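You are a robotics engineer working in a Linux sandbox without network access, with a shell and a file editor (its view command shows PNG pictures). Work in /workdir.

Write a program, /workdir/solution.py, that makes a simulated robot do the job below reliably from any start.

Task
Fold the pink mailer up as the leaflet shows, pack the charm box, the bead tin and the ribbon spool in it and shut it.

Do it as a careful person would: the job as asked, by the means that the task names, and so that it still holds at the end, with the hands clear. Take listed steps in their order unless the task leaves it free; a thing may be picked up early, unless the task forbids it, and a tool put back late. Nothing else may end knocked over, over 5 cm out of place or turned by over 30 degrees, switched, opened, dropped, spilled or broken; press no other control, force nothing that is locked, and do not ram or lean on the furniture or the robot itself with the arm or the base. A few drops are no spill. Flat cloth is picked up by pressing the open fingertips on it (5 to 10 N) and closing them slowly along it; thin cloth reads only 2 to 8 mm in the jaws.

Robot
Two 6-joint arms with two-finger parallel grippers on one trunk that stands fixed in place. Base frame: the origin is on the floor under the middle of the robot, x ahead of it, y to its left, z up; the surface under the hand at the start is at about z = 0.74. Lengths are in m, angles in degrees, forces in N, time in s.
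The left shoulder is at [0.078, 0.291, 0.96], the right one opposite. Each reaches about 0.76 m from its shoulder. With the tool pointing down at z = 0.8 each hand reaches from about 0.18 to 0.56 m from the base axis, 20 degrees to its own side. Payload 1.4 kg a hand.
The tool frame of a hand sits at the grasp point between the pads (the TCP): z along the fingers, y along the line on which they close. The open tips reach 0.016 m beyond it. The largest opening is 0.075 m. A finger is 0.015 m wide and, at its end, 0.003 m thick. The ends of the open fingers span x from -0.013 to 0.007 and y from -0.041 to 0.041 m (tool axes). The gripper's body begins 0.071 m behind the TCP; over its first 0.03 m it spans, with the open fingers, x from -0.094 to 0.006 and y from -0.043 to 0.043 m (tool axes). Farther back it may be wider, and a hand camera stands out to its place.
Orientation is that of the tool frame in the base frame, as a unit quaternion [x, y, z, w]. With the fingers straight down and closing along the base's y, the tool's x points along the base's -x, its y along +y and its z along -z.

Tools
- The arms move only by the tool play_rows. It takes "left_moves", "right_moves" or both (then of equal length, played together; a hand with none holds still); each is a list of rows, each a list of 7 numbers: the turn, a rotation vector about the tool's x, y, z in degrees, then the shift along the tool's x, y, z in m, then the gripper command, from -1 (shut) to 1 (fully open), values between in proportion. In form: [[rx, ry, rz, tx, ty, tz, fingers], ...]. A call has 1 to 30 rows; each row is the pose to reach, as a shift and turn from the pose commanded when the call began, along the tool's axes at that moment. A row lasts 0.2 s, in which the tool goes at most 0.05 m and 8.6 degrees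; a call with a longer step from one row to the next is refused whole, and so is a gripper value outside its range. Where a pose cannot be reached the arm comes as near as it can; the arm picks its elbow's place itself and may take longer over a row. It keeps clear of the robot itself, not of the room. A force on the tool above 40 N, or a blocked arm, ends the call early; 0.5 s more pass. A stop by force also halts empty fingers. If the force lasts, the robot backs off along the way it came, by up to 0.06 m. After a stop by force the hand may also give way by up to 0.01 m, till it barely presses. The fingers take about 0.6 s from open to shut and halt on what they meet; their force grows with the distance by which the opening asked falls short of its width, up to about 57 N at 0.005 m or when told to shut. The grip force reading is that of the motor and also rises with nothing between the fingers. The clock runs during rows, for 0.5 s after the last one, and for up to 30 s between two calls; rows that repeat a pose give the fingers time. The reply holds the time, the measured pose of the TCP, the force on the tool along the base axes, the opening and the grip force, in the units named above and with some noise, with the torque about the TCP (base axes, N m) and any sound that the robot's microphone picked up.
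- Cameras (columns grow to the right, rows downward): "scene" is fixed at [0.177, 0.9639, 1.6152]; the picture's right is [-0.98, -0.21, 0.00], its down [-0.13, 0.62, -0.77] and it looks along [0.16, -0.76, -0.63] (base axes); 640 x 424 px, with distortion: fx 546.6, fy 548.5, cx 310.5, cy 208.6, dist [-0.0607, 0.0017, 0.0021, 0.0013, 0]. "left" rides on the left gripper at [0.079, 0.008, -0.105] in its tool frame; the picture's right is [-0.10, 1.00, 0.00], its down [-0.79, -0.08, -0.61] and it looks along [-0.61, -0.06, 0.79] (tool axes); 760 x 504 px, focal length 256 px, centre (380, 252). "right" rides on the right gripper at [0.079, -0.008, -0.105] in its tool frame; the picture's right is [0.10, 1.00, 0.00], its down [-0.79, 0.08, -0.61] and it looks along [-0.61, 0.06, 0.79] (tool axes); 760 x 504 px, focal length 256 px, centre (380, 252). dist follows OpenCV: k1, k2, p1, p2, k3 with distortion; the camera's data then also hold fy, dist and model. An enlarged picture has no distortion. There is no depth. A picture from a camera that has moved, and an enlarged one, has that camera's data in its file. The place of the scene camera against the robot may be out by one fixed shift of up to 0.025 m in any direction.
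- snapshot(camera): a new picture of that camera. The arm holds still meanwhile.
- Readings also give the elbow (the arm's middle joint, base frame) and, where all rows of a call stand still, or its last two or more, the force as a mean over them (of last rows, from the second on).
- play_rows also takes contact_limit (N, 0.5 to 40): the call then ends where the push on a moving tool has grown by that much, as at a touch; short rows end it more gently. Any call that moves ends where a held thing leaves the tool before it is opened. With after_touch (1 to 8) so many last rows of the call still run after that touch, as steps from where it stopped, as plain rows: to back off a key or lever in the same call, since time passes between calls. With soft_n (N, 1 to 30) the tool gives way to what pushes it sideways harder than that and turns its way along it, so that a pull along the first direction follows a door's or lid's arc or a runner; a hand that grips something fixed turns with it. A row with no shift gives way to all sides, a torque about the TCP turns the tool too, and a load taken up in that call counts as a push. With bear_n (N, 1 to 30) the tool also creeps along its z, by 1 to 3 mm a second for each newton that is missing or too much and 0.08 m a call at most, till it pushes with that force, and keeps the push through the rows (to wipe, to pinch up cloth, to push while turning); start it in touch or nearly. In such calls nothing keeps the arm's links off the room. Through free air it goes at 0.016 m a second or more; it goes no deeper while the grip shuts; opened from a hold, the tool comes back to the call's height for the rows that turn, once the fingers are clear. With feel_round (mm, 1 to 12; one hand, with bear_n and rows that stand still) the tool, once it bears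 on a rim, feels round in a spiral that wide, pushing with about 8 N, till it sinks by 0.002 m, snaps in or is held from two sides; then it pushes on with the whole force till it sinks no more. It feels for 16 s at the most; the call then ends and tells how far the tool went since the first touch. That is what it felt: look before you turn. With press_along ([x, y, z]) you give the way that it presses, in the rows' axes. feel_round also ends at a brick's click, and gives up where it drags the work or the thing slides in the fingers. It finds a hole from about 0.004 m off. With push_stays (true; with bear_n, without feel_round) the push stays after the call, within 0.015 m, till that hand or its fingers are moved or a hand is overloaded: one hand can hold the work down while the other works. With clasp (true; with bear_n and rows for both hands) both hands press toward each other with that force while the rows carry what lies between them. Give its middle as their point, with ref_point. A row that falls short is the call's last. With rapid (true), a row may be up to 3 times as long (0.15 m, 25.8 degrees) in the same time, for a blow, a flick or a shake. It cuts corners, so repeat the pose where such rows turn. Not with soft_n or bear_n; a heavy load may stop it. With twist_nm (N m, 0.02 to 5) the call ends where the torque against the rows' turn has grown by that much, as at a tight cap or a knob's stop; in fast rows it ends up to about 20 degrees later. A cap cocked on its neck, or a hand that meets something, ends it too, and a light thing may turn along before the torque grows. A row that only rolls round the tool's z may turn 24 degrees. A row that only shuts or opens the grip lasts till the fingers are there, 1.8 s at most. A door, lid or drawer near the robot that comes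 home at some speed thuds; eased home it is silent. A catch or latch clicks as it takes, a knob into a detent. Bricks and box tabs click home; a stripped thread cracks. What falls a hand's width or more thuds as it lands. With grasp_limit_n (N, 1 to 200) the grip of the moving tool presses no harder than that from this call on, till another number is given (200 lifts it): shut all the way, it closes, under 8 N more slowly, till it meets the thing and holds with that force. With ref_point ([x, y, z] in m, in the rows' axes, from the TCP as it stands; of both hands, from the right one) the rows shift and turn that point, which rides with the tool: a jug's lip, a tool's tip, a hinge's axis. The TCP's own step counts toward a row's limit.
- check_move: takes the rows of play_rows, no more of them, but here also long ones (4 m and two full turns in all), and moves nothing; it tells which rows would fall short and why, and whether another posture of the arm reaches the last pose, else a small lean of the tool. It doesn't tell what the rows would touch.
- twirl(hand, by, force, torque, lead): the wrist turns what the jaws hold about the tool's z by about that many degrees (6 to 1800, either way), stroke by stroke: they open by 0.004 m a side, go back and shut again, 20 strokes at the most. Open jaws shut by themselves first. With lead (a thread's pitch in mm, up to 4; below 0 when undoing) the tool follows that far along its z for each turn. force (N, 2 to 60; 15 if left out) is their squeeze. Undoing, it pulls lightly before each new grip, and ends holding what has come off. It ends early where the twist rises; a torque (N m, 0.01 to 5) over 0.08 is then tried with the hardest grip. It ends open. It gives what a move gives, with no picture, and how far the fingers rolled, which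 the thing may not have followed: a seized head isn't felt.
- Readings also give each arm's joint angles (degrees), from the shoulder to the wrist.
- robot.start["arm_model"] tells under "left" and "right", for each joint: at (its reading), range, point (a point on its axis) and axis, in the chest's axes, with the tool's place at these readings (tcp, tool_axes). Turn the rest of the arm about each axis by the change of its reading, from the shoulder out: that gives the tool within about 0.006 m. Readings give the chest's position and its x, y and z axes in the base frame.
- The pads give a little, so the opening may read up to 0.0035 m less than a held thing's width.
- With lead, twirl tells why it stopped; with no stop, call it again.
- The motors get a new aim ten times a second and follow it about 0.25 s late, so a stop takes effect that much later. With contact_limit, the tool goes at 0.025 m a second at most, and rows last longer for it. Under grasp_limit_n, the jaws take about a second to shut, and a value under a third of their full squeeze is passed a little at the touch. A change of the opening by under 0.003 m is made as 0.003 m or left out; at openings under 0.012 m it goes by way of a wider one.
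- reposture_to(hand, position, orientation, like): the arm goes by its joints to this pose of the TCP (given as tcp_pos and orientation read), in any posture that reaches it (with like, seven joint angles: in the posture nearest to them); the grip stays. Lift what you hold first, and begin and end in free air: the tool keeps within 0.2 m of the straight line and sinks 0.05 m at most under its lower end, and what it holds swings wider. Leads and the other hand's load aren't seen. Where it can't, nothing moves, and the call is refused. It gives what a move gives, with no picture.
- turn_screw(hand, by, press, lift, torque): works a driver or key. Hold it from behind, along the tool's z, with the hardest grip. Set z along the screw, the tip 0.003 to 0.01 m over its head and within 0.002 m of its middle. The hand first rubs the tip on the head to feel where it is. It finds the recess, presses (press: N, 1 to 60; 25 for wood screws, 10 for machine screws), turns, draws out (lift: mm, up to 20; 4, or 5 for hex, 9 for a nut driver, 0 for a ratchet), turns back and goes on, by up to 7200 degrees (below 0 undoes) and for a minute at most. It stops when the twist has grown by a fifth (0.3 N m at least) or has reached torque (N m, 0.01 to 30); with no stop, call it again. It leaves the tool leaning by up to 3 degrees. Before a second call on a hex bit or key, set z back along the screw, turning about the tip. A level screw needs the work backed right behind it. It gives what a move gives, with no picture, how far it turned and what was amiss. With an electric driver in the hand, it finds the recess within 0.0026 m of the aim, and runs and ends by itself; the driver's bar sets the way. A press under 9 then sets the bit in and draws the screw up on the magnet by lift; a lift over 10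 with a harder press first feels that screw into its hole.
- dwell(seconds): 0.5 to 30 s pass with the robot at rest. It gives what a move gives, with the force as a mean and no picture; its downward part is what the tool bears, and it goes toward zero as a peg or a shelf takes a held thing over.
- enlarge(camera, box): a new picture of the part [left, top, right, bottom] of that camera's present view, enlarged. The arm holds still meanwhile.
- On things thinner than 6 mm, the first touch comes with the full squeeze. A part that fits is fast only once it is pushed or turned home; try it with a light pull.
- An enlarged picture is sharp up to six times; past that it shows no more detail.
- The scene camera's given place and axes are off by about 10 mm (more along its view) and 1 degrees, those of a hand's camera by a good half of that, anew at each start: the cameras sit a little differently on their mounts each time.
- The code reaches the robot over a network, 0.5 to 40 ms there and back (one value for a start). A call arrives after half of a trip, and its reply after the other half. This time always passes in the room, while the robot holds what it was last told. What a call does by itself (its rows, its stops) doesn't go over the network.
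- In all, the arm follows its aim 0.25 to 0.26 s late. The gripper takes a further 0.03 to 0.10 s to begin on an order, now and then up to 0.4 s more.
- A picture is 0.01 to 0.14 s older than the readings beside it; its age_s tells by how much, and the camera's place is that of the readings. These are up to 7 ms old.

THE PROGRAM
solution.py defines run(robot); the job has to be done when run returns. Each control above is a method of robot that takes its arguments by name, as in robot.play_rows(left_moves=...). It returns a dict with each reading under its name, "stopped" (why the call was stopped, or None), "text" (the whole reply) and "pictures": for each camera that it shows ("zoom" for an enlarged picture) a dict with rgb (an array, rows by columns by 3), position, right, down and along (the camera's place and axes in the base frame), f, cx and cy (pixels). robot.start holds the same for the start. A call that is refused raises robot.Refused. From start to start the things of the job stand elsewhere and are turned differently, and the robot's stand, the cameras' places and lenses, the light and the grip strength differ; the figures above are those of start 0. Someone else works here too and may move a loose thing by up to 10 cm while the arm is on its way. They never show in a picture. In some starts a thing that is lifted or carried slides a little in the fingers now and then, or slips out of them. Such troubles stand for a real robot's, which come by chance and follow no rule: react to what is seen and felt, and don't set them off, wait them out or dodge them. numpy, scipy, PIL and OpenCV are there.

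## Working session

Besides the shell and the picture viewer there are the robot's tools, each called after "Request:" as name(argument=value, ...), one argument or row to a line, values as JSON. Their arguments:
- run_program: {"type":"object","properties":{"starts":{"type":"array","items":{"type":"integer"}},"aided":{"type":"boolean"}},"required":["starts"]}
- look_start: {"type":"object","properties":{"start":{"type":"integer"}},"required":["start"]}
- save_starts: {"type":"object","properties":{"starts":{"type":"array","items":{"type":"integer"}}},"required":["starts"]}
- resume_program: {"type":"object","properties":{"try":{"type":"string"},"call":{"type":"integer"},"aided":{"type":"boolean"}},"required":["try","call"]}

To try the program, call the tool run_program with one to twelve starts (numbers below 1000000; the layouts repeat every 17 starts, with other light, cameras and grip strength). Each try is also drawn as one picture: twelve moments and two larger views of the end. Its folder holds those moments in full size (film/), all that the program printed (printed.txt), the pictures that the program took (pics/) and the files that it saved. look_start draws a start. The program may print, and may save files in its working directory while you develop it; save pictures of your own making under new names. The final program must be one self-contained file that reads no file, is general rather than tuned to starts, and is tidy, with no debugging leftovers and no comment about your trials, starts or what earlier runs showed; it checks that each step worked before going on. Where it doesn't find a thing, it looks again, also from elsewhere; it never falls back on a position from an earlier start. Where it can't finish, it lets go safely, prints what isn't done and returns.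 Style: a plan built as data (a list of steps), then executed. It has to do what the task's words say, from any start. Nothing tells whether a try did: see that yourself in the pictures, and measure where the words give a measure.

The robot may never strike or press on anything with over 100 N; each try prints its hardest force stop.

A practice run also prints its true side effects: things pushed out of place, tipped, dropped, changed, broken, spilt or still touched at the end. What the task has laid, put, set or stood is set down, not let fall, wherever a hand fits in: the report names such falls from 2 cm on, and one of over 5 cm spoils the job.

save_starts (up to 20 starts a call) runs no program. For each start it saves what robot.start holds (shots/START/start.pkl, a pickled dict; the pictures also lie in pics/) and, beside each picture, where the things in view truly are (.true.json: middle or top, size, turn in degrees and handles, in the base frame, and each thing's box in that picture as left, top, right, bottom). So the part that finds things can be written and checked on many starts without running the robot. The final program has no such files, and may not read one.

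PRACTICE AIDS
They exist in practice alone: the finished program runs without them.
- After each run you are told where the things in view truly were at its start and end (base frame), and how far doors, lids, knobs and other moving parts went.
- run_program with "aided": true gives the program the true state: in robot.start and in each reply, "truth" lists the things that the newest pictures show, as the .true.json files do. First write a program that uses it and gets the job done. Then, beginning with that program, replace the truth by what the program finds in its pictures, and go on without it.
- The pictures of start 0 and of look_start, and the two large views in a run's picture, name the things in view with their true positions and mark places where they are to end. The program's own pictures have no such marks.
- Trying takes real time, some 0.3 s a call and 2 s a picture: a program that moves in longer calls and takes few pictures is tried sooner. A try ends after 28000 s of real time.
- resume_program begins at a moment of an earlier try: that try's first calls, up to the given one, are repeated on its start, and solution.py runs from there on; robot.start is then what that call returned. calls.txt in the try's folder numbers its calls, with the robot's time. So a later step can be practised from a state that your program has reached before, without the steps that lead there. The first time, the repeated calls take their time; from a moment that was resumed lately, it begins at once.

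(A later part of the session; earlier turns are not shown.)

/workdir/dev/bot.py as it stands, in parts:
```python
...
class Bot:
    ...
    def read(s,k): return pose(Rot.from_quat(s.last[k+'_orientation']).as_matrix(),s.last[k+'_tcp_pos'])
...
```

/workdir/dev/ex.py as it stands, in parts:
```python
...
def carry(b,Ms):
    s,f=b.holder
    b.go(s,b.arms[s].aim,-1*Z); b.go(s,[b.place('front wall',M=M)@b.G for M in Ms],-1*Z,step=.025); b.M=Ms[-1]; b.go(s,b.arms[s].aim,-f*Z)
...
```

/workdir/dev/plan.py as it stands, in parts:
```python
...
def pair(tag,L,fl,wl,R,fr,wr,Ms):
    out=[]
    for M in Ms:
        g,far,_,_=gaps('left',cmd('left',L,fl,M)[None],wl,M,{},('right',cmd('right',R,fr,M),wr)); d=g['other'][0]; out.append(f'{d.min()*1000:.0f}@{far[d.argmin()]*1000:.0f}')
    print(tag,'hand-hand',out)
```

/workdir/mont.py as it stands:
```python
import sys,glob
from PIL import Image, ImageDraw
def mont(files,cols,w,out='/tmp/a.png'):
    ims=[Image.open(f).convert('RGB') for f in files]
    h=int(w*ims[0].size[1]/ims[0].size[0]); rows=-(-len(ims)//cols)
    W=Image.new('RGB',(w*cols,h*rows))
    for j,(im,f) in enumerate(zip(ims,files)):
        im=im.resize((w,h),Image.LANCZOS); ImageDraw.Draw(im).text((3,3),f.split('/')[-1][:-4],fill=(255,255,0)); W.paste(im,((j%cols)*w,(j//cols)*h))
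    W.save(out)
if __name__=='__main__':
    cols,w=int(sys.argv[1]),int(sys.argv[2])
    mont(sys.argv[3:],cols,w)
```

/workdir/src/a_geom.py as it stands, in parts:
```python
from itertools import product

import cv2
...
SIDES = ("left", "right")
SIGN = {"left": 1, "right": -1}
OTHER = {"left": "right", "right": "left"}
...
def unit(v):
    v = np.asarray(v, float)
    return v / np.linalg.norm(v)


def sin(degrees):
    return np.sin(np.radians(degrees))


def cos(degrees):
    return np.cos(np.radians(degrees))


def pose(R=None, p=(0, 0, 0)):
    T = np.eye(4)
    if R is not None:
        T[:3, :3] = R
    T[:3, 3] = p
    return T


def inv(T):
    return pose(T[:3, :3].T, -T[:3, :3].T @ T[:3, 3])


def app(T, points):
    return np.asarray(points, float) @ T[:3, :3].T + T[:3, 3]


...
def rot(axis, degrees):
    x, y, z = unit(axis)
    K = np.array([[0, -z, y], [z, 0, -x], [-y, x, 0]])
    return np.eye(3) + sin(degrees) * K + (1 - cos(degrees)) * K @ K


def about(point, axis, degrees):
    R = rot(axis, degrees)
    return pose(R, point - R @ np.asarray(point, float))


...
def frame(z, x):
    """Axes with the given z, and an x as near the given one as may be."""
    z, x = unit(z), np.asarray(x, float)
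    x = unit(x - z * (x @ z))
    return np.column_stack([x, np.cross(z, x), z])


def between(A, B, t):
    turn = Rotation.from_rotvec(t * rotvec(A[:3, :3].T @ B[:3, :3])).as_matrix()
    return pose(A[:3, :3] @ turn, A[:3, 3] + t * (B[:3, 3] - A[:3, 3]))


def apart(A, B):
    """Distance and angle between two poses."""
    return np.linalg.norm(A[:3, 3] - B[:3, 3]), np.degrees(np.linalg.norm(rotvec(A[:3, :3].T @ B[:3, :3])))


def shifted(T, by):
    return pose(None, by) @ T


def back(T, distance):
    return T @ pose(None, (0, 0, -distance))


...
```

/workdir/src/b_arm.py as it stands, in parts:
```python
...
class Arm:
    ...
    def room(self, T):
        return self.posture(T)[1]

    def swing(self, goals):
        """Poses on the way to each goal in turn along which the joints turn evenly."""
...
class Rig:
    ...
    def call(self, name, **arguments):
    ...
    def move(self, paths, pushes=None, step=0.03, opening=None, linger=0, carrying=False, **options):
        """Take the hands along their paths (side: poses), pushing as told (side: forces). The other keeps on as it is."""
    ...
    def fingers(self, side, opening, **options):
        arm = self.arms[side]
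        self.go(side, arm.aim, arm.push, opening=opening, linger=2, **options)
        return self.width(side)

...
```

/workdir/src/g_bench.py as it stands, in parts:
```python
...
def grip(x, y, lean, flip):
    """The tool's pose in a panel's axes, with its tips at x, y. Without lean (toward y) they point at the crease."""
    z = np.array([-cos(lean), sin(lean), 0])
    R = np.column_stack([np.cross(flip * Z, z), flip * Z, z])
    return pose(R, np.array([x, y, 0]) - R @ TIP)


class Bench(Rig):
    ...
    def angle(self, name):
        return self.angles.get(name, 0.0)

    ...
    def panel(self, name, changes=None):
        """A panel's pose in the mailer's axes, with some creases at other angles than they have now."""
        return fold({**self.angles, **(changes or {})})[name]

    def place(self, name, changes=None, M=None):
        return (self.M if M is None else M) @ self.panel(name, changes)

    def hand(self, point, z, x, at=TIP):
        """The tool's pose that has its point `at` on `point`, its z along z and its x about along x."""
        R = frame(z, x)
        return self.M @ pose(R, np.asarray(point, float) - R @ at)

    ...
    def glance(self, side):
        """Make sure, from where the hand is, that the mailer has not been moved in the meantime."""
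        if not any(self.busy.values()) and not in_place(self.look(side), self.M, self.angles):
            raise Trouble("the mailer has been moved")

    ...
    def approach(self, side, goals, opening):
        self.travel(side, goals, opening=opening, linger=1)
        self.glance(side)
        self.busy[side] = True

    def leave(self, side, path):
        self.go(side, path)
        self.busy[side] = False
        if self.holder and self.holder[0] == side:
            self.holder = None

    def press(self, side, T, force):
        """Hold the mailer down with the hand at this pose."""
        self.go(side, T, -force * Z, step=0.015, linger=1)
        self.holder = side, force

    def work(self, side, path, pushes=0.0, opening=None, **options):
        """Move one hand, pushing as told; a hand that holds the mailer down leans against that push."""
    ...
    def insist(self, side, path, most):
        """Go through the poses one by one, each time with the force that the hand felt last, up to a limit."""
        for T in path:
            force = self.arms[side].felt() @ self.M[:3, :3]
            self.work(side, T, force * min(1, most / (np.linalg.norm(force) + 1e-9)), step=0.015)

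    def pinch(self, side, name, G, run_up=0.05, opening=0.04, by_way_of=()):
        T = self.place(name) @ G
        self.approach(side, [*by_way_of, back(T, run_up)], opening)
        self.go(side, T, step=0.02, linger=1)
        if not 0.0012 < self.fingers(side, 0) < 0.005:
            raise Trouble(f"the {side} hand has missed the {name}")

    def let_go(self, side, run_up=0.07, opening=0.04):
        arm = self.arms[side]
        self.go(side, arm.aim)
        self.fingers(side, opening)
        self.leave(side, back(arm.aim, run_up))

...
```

```bash
cd /workdir && cat > src/h_fold.py <<'EOF'
# ---------------------------------------------------------------- folding the blank into a box

# The tool's z and x with a front ear at 55, 105 and 170 degrees.
FRONT_EAR_HANDS = {
    "left": [(0.2, -0.7, -0.67, 0, 0.7, -0.7), (0.1, -0.74, -0.67, 0.1, 0.66, -0.7), (-0.14, -0.72, -0.68, 0.25, 0.66, -0.7)],
    "right": [(0.1, 0.56, -0.82, 0, 0.8, 0.6), (0, 0.56, -0.83, -0.2, 0.8, 0.58), (-0.15, 0.56, -0.82, -0.2, 0.8, 0.58)]}
# Rolling a side wall over: angles of its top and inner wall, the finger's place on the inner wall, tilt, push in and down.
ROLLING = [(12, 8, 0.015, 35, 5, 2), (36, 12, 0.014, 35, 5, 5.5), (62, 15, 0.013, 32, 4.5, 8.5), (85, 20, 0.013, 28, 3, 11),
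           (72, 10, 0.018, 25, 2, 2)]
# Then down round the double wall: height of the tips, opening, tilt, push in and down.
SINKING = [(0.066, 0.046, 8, 2, 2), (0.044, 0.046, 0, 2, 5), (0.03, 0.038, 0, 1, 5), (0.016, 0.038, 0, 0, 3), (0.016, 0.034, 0, 0, 0)]
DOUBLE_WALL = 0.009


class Folding(Bench):

    def slide(self):
        """Press two fingertips on the flat blank and slide it. They slip a third of the way, so they go farther."""
        goal = self.stations["pry"]
        share = 1 / max(1, *np.divide(apart(self.M, goal), (0.09, 30)))
        goal = self.clear(between(self.M, goal, share), OUTLINE)
        way = [between(self.M, goal, t) for t in np.linspace(0, 1.45, 9)]

        def on(side, spot):
            poses = []
            for M in way:
                point = app(M, (spot[0], SIGN[side] * spot[1], CARD))
                out = (point - self.arms[side].points[0]) * (1, 1, 0)
                R = frame(unit(out) * np.interp(np.linalg.norm(out), (0.42, 0.66), (0, 0.9)) - Z, -out)
                poses.append(pose(R, point - R @ TIP))
            return poses

        def fit(side, poses):
            return all(T[0, 3] > max(0.25, self.edge + 0.01) and self.arms[side].room(T) > 6 for T in poses[::4])

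        spots = [(0, 0.205), (0.03, 0.17), (0.04, 0.12), (0.1, 0.11), (0.19, 0.11), (0.25, 0.05), (-0.09, 0.11), (-0.03, 0.06)]
        choices = [[poses for poses in (on(side, spot) for spot in spots) if fit(side, poses)] for side in SIDES]
        self.demand(all(choices), "the blank is out of reach")
        paths = dict(zip(SIDES, max(product(*choices), key=lambda pair: pair[0][4][1, 3] - pair[1][4][1, 3])))
        self.move({side: self.arms[side].swing([shifted(path[0], 0.08 * Z)]) for side, path in paths.items()}, opening=0)
        self.glance("right")
        self.busy = dict.fromkeys(SIDES, True)
        self.move({side: shifted(path[0], 0.01 * Z) for side, path in paths.items()})
        self.move({side: path[0] for side, path in paths.items()}, dict.fromkeys(SIDES, -5 * Z), linger=1)
        self.move(paths, {side: 2 * unit(path[-1][:3, 3] - path[0][:3, 3]) - 5 * Z for side, path in paths.items()},
                  step=0.015, linger=2)
        self.move({side: [path[-1], shifted(path[-1], 0.08 * Z)] for side, path in paths.items()})
        self.M, self.busy = goal, dict.fromkeys(SIDES, False)

    def pin_back_wall(self, z, x):
        T = self.hand((0.105, -0.015, CARD), z, x)
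        self.approach("right", shifted(T, 0.07 * Z), 0)
        self.go("right", shifted(T, 0.008 * Z))
        self.go("right", T, -3 * Z, step=0.01)
        self.press("right", T, 22)

    def unpin(self, rise):
        T = self.arms["right"].aim
        self.leave("right", [T, shifted(T, rise * Z)])

    def pry(self):
        """With the back wall pinned, push on the blank's front edge and lift it by friction, which starts the crease."""
        opening, force = 0.05, 6 + 1.5 * self.attempt

        def at(angle, radius, tilt=6, rise=0.0):
            point = (0.059 - radius * cos(angle), 0.055, radius * sin(angle) + rise)
            return self.hand(point, (sin(tilt), -0.325, -cos(tilt)), Y, (0, -opening / 2, TIP[2]))

        self.pin_back_wall((0.08, 0.2, -0.98), (-0.5, -0.87, 0))
        self.approach("left", at(0, 0.195, 15, 0.1), opening)
        self.work("left", at(0, 0.187, rise=0.006), linger=1)
        self.work("left", [at(0, 0.186)] * 2, [0 * Z, -2 * Z], step=0.01)
        self.work("left", at(0, 0.18), (3, 0, -2), step=0.01)
        self.work("left", at(0, 0.18), (force, 0, -4))
        angles = np.linspace(10, 58, 6)
        self.work("left", [at(a, 0.178, 6 + 0.3 * a) for a in angles],
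                  [rot(Y, a) @ (force, 0, min(a / 8, 2)) for a in angles], step=0.025)
        self.work("left", [at(29, 0.179, 12), at(29, 0.2, 12)], [rot(Y, 29) @ (0.4 * force, 0, 0), 0 * Z], step=0.015)
        self.leave("left", at(29, 0.2, 12, 0.05))
        self.unpin(0.08)

    def tip_up(self):
        """Get a finger under the lifted front and push the floor up past upright, so that it stays tipped."""
        def finger(point, share=0.0):
            return self.hand(point, blend(share, (0, 1), [(0.6, -0.35, -0.72), (0.86, -0.4, -0.31)]), (-0.28, 1, 0))

        angles = np.linspace(16, 102, 10)
        walls = [self.panel("front wall", {"tipped": a}) for a in angles]
        path = [finger(app(P, (0.043, -0.06, np.interp(a, (16, 46), (-0.024, -0.005)))), (a - 16) / 30) for a, P in zip(angles, walls)]
        self.pin_back_wall((-0.25, 0.28, -0.93), (-0.1, -1, 0))
        self.approach("left", finger((-0.135, 0.12, 0.1)), 0)
        self.work("left", [finger((-0.14, 0.125, 0.025)), finger((-0.105, 0.11, 0.016)), finger((-0.098, 0.06, 0.016))], step=0.015)
        self.work("left", path, [np.interp(a, (16, 46), (0.5, 1.5)) * P[:3, 2] for a, P in zip(angles, walls)], step=0.02)
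        self.call("dwell", seconds=2)
        self.work("left", path[:2:-1])
        self.leave("left", [self.off(path[3], (-0.03, 0.04, 0)), self.off(path[3], (-0.05, 0.12, 0.12))])
        self.unpin(0.16)

    def fold_front(self):
        """Take the front wall, set the floor down where the hand can turn well, and bend the wall far over."""
        G, tipped, now = grip(0.033, -0.055, -28, -1), self.angle("tipped"), self.angle("front wall")
        self.pinch("right", "front wall", G)
        way = self.route(self.stations["fold"], OUTLINE)
        shares = np.linspace(0, 1, len(way) + 1)[1:]
        self.go("right", [self.place("front wall", {"tipped": tipped * (1 - t), "front wall": now + (68 - now) * t}, M) @ G
                          for t, M in zip(shares, way)], np.outer(shares, -3 * Z), step=0.02)
        self.M, self.angles["tipped"] = way[-1], 0

        def at(*angles):
            return [self.place("front wall", {"front wall": a}) @ G for a in angles]

        self.go("right", at(80, 100, 120, 140, 148), np.outer((4, 4, 7, 7, 9), -Z))
        self.call("dwell", seconds=10)
        self.go("right", at(125, 105, 86), -2 * Z)
        self.let_go("right")

    def hold_front(self, side, G, angle):
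        self.pinch(side, "front wall", G)
        self.angles["front wall"] = angle
        self.press(side, self.place("front wall") @ G, 10)

    def fold_back(self):
        """Take the lid and bend the back wall far over by it."""
        G = grip(0.08, -0.065, 33, 1)

        def at(*pairs):
            return [self.place("lid", {"back wall": wall, "lid": lid}) @ G for wall, lid in pairs]

        self.hold_front("left", grip(0.032, -0.06, 0, -1), 80)
        self.see()
        self.pinch("right", "lid", G, 0.07)
        angles = [a for a in (55, 70, 85, 100, 115, 130, 146) if a > self.angle("back wall")]
        self.work("right", at(*((a, min(self.angle("lid"), 100 - a)) for a in angles)),
                  [blend(a, (55, 85, 115, 146), [(-3, 0, -1), (-3, 0, -3), (-3, 0, -8), (-1, 0, -14)]) for a in angles], step=0.02)
        self.call("dwell", seconds=10)
        self.work("right", at((120, -30), (100, -22), (86, -18)))
        self.let_go("right", 0.08)
        self.let_go("left")

    def turn_round(self):
        """Slide the mailer by its front wall to where each hand can work on one side."""
        G = grip(0.032, 0, 0, -1)
        self.pinch("right", "front wall", G)
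        self.carry("right", self.route(self.stations["work"], WIDE_OUTLINE))
        self.let_go("right", 0.08)

    def hold_front_from(self, side, angle):
        self.hold_front(side, grip(0.032, -SIGN[side] * 0.06, SIGN[side] * 27, SIGN[side]), angle)

    def ear_is_in(self, name):
        return 80 < self.angle(name) < 118

    def fold_ears(self, side):
        self.hold_front_from(OTHER[side], 83)
        for end in ("back", "front"):
            if not self.ear_is_in(f"{side} {end} ear"):
                self.see()
                self.fold_ear(side, end)
        self.let_go(OTHER[side])

    def fold_ear(self, side, end):
        """Sweep an ear round with a fingertip until it almost lies on its wall; it springs back to about square."""
        name, s = f"{side} {end} ear", SIGN[side]

        def at(angle):
            if end == "front":
                axes, height = blend(angle, (55, 105, 170), FRONT_EAR_HANDS[side]), np.interp(angle, (30, 90), (0.022, 0.032))
            else:
                turn = np.interp(angle, (20, 70, 160), (0, 10, 50))
                axes, height = (sin(turn), -s * cos(turn), -0.9, -cos(turn), -s * sin(turn), 0), 0.02
            P = self.panel(name, {name: angle})
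            point = app(P, (np.interp(angle, (30, 90), (0.044, 0.041)), 0, -0.007))
            return self.hand(point + P[:3, 1] * (height - point[2]) / P[2, 1], axes[:3], axes[3:])

        angles = (-10, 20, 40, 60, 80, 100, 120, 140, 155, 165 if end == "front" else 170)
        self.approach(side, self.off(at(-33), (0.05 if end == "front" else -0.06, s * 0.07, 0.06)), 0)
        self.work(side, [self.off(at(-33), (0, s * 0.04, 0.005)), at(-33)])
        self.work(side, [at(a) for a in angles], [(1.3 if a < 150 else 2) * self.panel(name, {name: a})[:3, 2] for a in angles],
                  step=0.015)
        self.call("dwell", seconds=5)
        self.leave(side, [at(a) for a in (150, 120, 95, 75)] + [self.off(at(75), (0, s * 0.04, 0.07))])
        self.angles[name] = 98

    def straighten(self):
        """Stand the front wall upright, and push the back wall up from behind a wing of the lid."""
        def at(angle):
            return self.hand(app(self.panel("left lid wing", {"back wall": angle}), (0.036, 0.015, -0.01)), (0.2, -0.88, -0.42), -X)

        self.hold_front_from("right", 92)
        self.see()
        angles = np.linspace(self.angle("back wall"), 100, 4)
        behind = at(angles[0] - 8)
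        self.approach("left", self.off(behind, (-0.08, 0.08, 0.02)), 0)
        self.work("left", [self.off(behind, 0.045 * Y), behind])
        self.work("left", [at(a) for a in angles], [0.7 * self.panel("lid", {"back wall": a})[:3, 2] for a in angles], step=0.015)
        self.call("dwell", seconds=1)
        self.leave("left", [at(80), self.off(at(80), 0.05 * Y)])
        self.let_go("right")

    def side_hand(self, side, tilt, lean=22):
        """The tool's z for work on a side wall, tilted in across it and leant along it."""
        return np.array([sin(lean), -SIGN[side] * sin(tilt) * cos(lean), -cos(tilt) * cos(lean)])

    def astride(self, side, height, opening, tilt=0):
        """The pose with the jaws across a side wall and the outer finger on its outer face."""
        return self.hand((0, SIGN[side] * (0.0948 - opening / 2), height), self.side_hand(side, tilt), -X)

    def hold_side(self, side):
        T = self.astride(side, 0.03, DOUBLE_WALL)
        self.approach(side, back(T, 0.07), 0.035)
        self.go(side, T, step=0.02, linger=1)
        self.demand(0.007 < self.fingers(side, 0.006) < 0.012, f"the {side} hand has missed the side wall")
        self.press(side, T, 6)

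    def side_is_up(self, side):
        return self.angle(side + " outer wall") > 80

    def fold_side(self, side):
        """Raise a side wall, roll it over the ears and click its tabs into the floor. The other hand holds the box."""
        if side == "right":
            G = grip(-0.012, 0, 20, -1)
            self.pinch("left", "left lid wing", G, 0.085)
            self.press("left", self.arms["left"].aim, 8)
            self.angles.update({"back wall": 91, "lid": -18})
            self.press("left", self.place("left lid wing") @ G, 8)
        else:
            self.hold_side("right")
        self.see()
        self.raise_side(side, *((0.028, 4) if side == "right" else (0.003, 9)))
        self.roll_side(side)
        self.latch_side(side)
        self.let_go(OTHER[side], 0.1)

    def raise_side(self, side, lift, roll):
        """The other hand lifts this side of the box off the table, so that a finger gets under the wall."""
        out, (other, force) = SIGN[side] * Y, self.holder
        held = self.arms[other].aim

        def finger(beyond, height, tilt):
            return self.hand(out * (0.0933 + beyond) + height * Z, self.side_hand(side, tilt, 25), -X)

        self.approach(side, [finger(0.16, 0.1, 45), finger(0.155, 0.03, 50)], 0)
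        self.go(other, [held, shifted(self.M @ about(-0.093 * out, X, roll * SIGN[side]) @ inv(self.M) @ held, lift * Z)], step=0.015)
        self.go(side, [finger(0.15, 0.007, 55), finger(0.118, 0.007, 55)], step=0.02)
        self.go(other, held, step=0.015)
        self.press(other, held, force)
        angles = np.array([15, 30, 45, 60, 75, 88])
        radii, tilts = np.interp(angles, (10, 60), (0.116, 0.1)), np.interp(angles, (40, 90), (50, 35))
        self.work(side, [finger(r * cos(a - 5), r * sin(a - 5), tilt) for a, r, tilt in zip(angles, radii, tilts)],
                  [1.2 * (Z * cos(a) - out * sin(a)) for a in angles], step=0.02)

    def roll_side(self, side):
        """The outer finger pushes the inner wall over the top; then both go down round the double wall."""
        out, opening = SIGN[side] * Y, 0.034

        def at(top, inner, place, tilt, outer=90):
            P = self.panel(side + " inner wall", {side + " outer wall": outer, side + " wall top": top, side + " inner wall": inner})
            return self.hand(app(P, (place, 0, -CARD / 2)), self.side_hand(side, tilt), -X, (0.007, -SIGN[side] * opening / 2, TIP[2]))

        self.work(side, at(3, 3, 0.017, 35, 78), -1.5 * out, opening, linger=1, step=0.015)
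        for *where, inward, down in ROLLING:
            self.work(side, at(*where), -inward * out - down * Z, step=0.015)
        for height, opening, tilt, inward, down in SINKING:
            self.work(side, self.astride(side, height, opening, tilt), -inward * out - down * Z, opening, step=0.015)

    def latch_side(self, side):
        clicks = self.clicks
        for opening in (0.028, 0.023, 0.018, 0.013, DOUBLE_WALL):
            self.work(side, self.astride(side, 0.016 + 0.2 * (0.028 - opening), opening), opening=opening, linger=2)
        self.call("dwell", seconds=1)
        for force in (5, 9, 14):
            self.work(side, self.astride(side, 0.014, DOUBLE_WALL), -force * Z, step=0.01, linger=2)
            if self.clicks >= clicks + 2:
                break
        self.go(side, self.arms[side].pose)
        self.fingers(side, 0.04)
        self.leave(side, shifted(self.arms[side].aim, 0.08 * Z))

    def fetch_box(self):
        self.hold_side("right")
        self.carry("right", self.route(self.stations["pack"], BOX_OUTLINE))
        self.let_go("right")


EOF
cat > src/j_shut.py <<'EOF'
# ---------------------------------------------------------------- shutting the box

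WINGS = [side + " lid wing" for side in SIDES]
WING_GRIPS = {side: grip(0.036, -s * 0.019, s * 57, -s) for side, s in SIGN.items()}
# Bending the tuck flap: angles of lid and flap, the hand's pitch.
TUCKING = [(32, 0, 72), (39, 0, 74), (45, 2, 76), (45, 2, 76), (46, 12, 78), (46, 12, 78), (46, 25, 80), (46, 25, 80), (46, 40, 80),
           (46, 55, 80), (46, 70, 80), (46, 85, 80), (46, 100, 80), (46, 100, 80)]


class Shutting(Bench):

    def wings_are_in(self):
        return self.angle("lid") > 15 and min(map(self.angle, WINGS)) > 75

    def fold_wings(self):
        """Take a wing in each hand, fold both and tilt the lid until they are caught between the side walls."""
        def at(lid, wing, M=None):
            changes = {"lid": lid, **dict.fromkeys(WINGS, wing)}
            return {side: self.place(side + " lid wing", changes, M) @ WING_GRIPS[side] for side in SIDES}

        def both(stages, force):
            self.move({side: [stage[side] for stage in stages] for side in SIDES}, dict.fromkeys(SIDES, -force * Z), step=0.02, linger=1)

        self.hold_side("right")
        self.carry("right", self.route(self.stations["pack"], BOX_OUTLINE))
        self.see()
        self.pinch("left", "left lid wing", WING_GRIPS["left"], 0.045, 0.03)
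        self.angles["lid"] = 0
        self.go("left", self.place("left lid wing") @ WING_GRIPS["left"], -3 * Z)
        self.let_go("right", opening=0.03)
        self.see()
        self.pinch("right", "right lid wing", WING_GRIPS["right"], 0.045, 0.03)
        goal = self.stations["shut"]
        both([at(5 * t, 93 * t, between(self.M, goal, t)) for t in (0.3, 0.6, 1)], 0)
        self.M = goal
        both([at(15, 93), at(25, 92), at(35, 91), at(45, 90), at(52, 90)], 2)
        self.call("dwell", seconds=3)
        self.move({side: arm.aim for side, arm in self.arms.items()})
        self.move({side: arm.aim for side, arm in self.arms.items()}, opening=0.02, linger=2)
        self.move({side: [back(arm.aim, 0.03), self.off(back(arm.aim, 0.03), (0.02, SIGN[side] * 0.07, 0.01)),
                          self.off(back(arm.aim, 0.03), (0.04, SIGN[side] * 0.11, 0.06))] for side, arm in self.arms.items()})
        self.busy = dict.fromkeys(SIDES, False)

    def prop_lid(self):
        """Lay the left hand's fingers on the side wall under the lid, where they stop it halfway and hold the box."""
        def at(*point):
            z = (sin(38) * cos(22), -cos(38) * cos(22), -sin(22))
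            return self.hand(point, z, (-cos(38), -sin(38), 0), (-0.007, 0, TIP[2]))

        self.approach("left", at(-0.05, 0.15, 0.1), 0)
        self.go("left", [at(-0.04, 0.13, 0.085), at(-0.028, 0.1, 0.078), at(-0.026, 0.068, 0.073)], step=0.02)
        self.go("left", at(-0.02, 0.068, 0.068), -3 * Z, step=0.01)
        self.press("left", at(-0.02, 0.068, 0.066), 12)

    def tuck(self):
        """Bend the tuck flap down over the propped lid, keep it bent between the jaws, and lower it into the box."""
        def on_flap(lid, flap, pitch, opening=0.066, place=0.036):
            P = self.panel("tuck flap", {"lid": lid, "tuck flap": flap})
            return self.hand(app(P, (place, 0, -CARD / 2)), (cos(pitch), 0, -sin(pitch)), -Y, (0, opening / 2, TIP[2]))

        def on_both(lid):
            changes = {"lid": lid, "tuck flap": 107}
            near = app(self.panel("tuck flap", changes), (0.038, 0, -CARD / 2))
            far = app(self.panel("lid", changes), (0.074, 0, -CARD / 2))
            return self.hand((near + far) / 2, np.cross(near - far, Y), -Y)

        self.prop_lid()
        self.see()
        first = on_flap(min(self.angle("lid"), 32), 0, 70)
        self.approach("right", [self.off(first, (-0.05, -0.15, 0.04)), self.off(first, 0.04 * Z)], 0.066)
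        self.insist("right", [on_flap(*stage) for stage in TUCKING], 8)
        for opening, force in ((0.058, 3), (0.052, 2)):
            self.work("right", on_flap(43, 104, 83, opening, 0.038), (force, 0, -1.5), opening, step=0.015)
        self.work("right", on_both(43), -1.5 * Z, 0.0486, step=0.015, linger=2)
        prop = self.arms["left"].pose
        self.leave("left", [prop, self.off(prop, (-0.012, 0.03, 0.012)), self.off(prop, (-0.03, 0.09, 0.04))], step=0.015)
        self.insist("right", [on_both(lid) for lid in (49, 55, 61, 66, 70)], 4)
        self.let_go("right", 0.06, 0.062)

    def flap_is_in(self):
        edge = app(self.panel("tuck flap"), (0.057, 0, 0))
        return edge[0] > -0.06 and edge[2] < 0.062

    def press_lid(self):
        def at(lid):
            return self.hand(app(self.panel("lid", {"lid": lid}), (0.095, 0, -CARD / 2)), (0.35, 0, -1), -X)

        now = self.angle("lid")
        self.approach("right", shifted(at(now), 0.035 * Z), 0)
        self.insist("right", [at(lid) for lid in (now, 74, 82, 88, 91, 92) if lid >= now], 12)
        self.work("right", at(92), -12 * Z, linger=2)
        self.leave("right", [at(90), shifted(at(90), 0.06 * Z)])


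EOF
python3 - <<'EOF'
import re
p='/workdir/src/a_geom.py'; s=open(p).read()
s=s.replace('''def pose(R=None''','''def blend(x, xs, rows):
    """Rows given at xs, interpolated at x."""
    return np.array([np.interp(x, xs, column) for column in np.transpose(rows)])


def pose(R=None''',1)
s=s.replace("from itertools import product\n","from collections import Counter, namedtuple\nfrom itertools import product\n")
open(p,'w').write(s)
EOF
python3 mont.py 3 520 runs/077_start3/pics/*left.png; ls runs/077_start3/pics
```

```text
646_left.json
646_left.png
649_left.json
649_left.png
```

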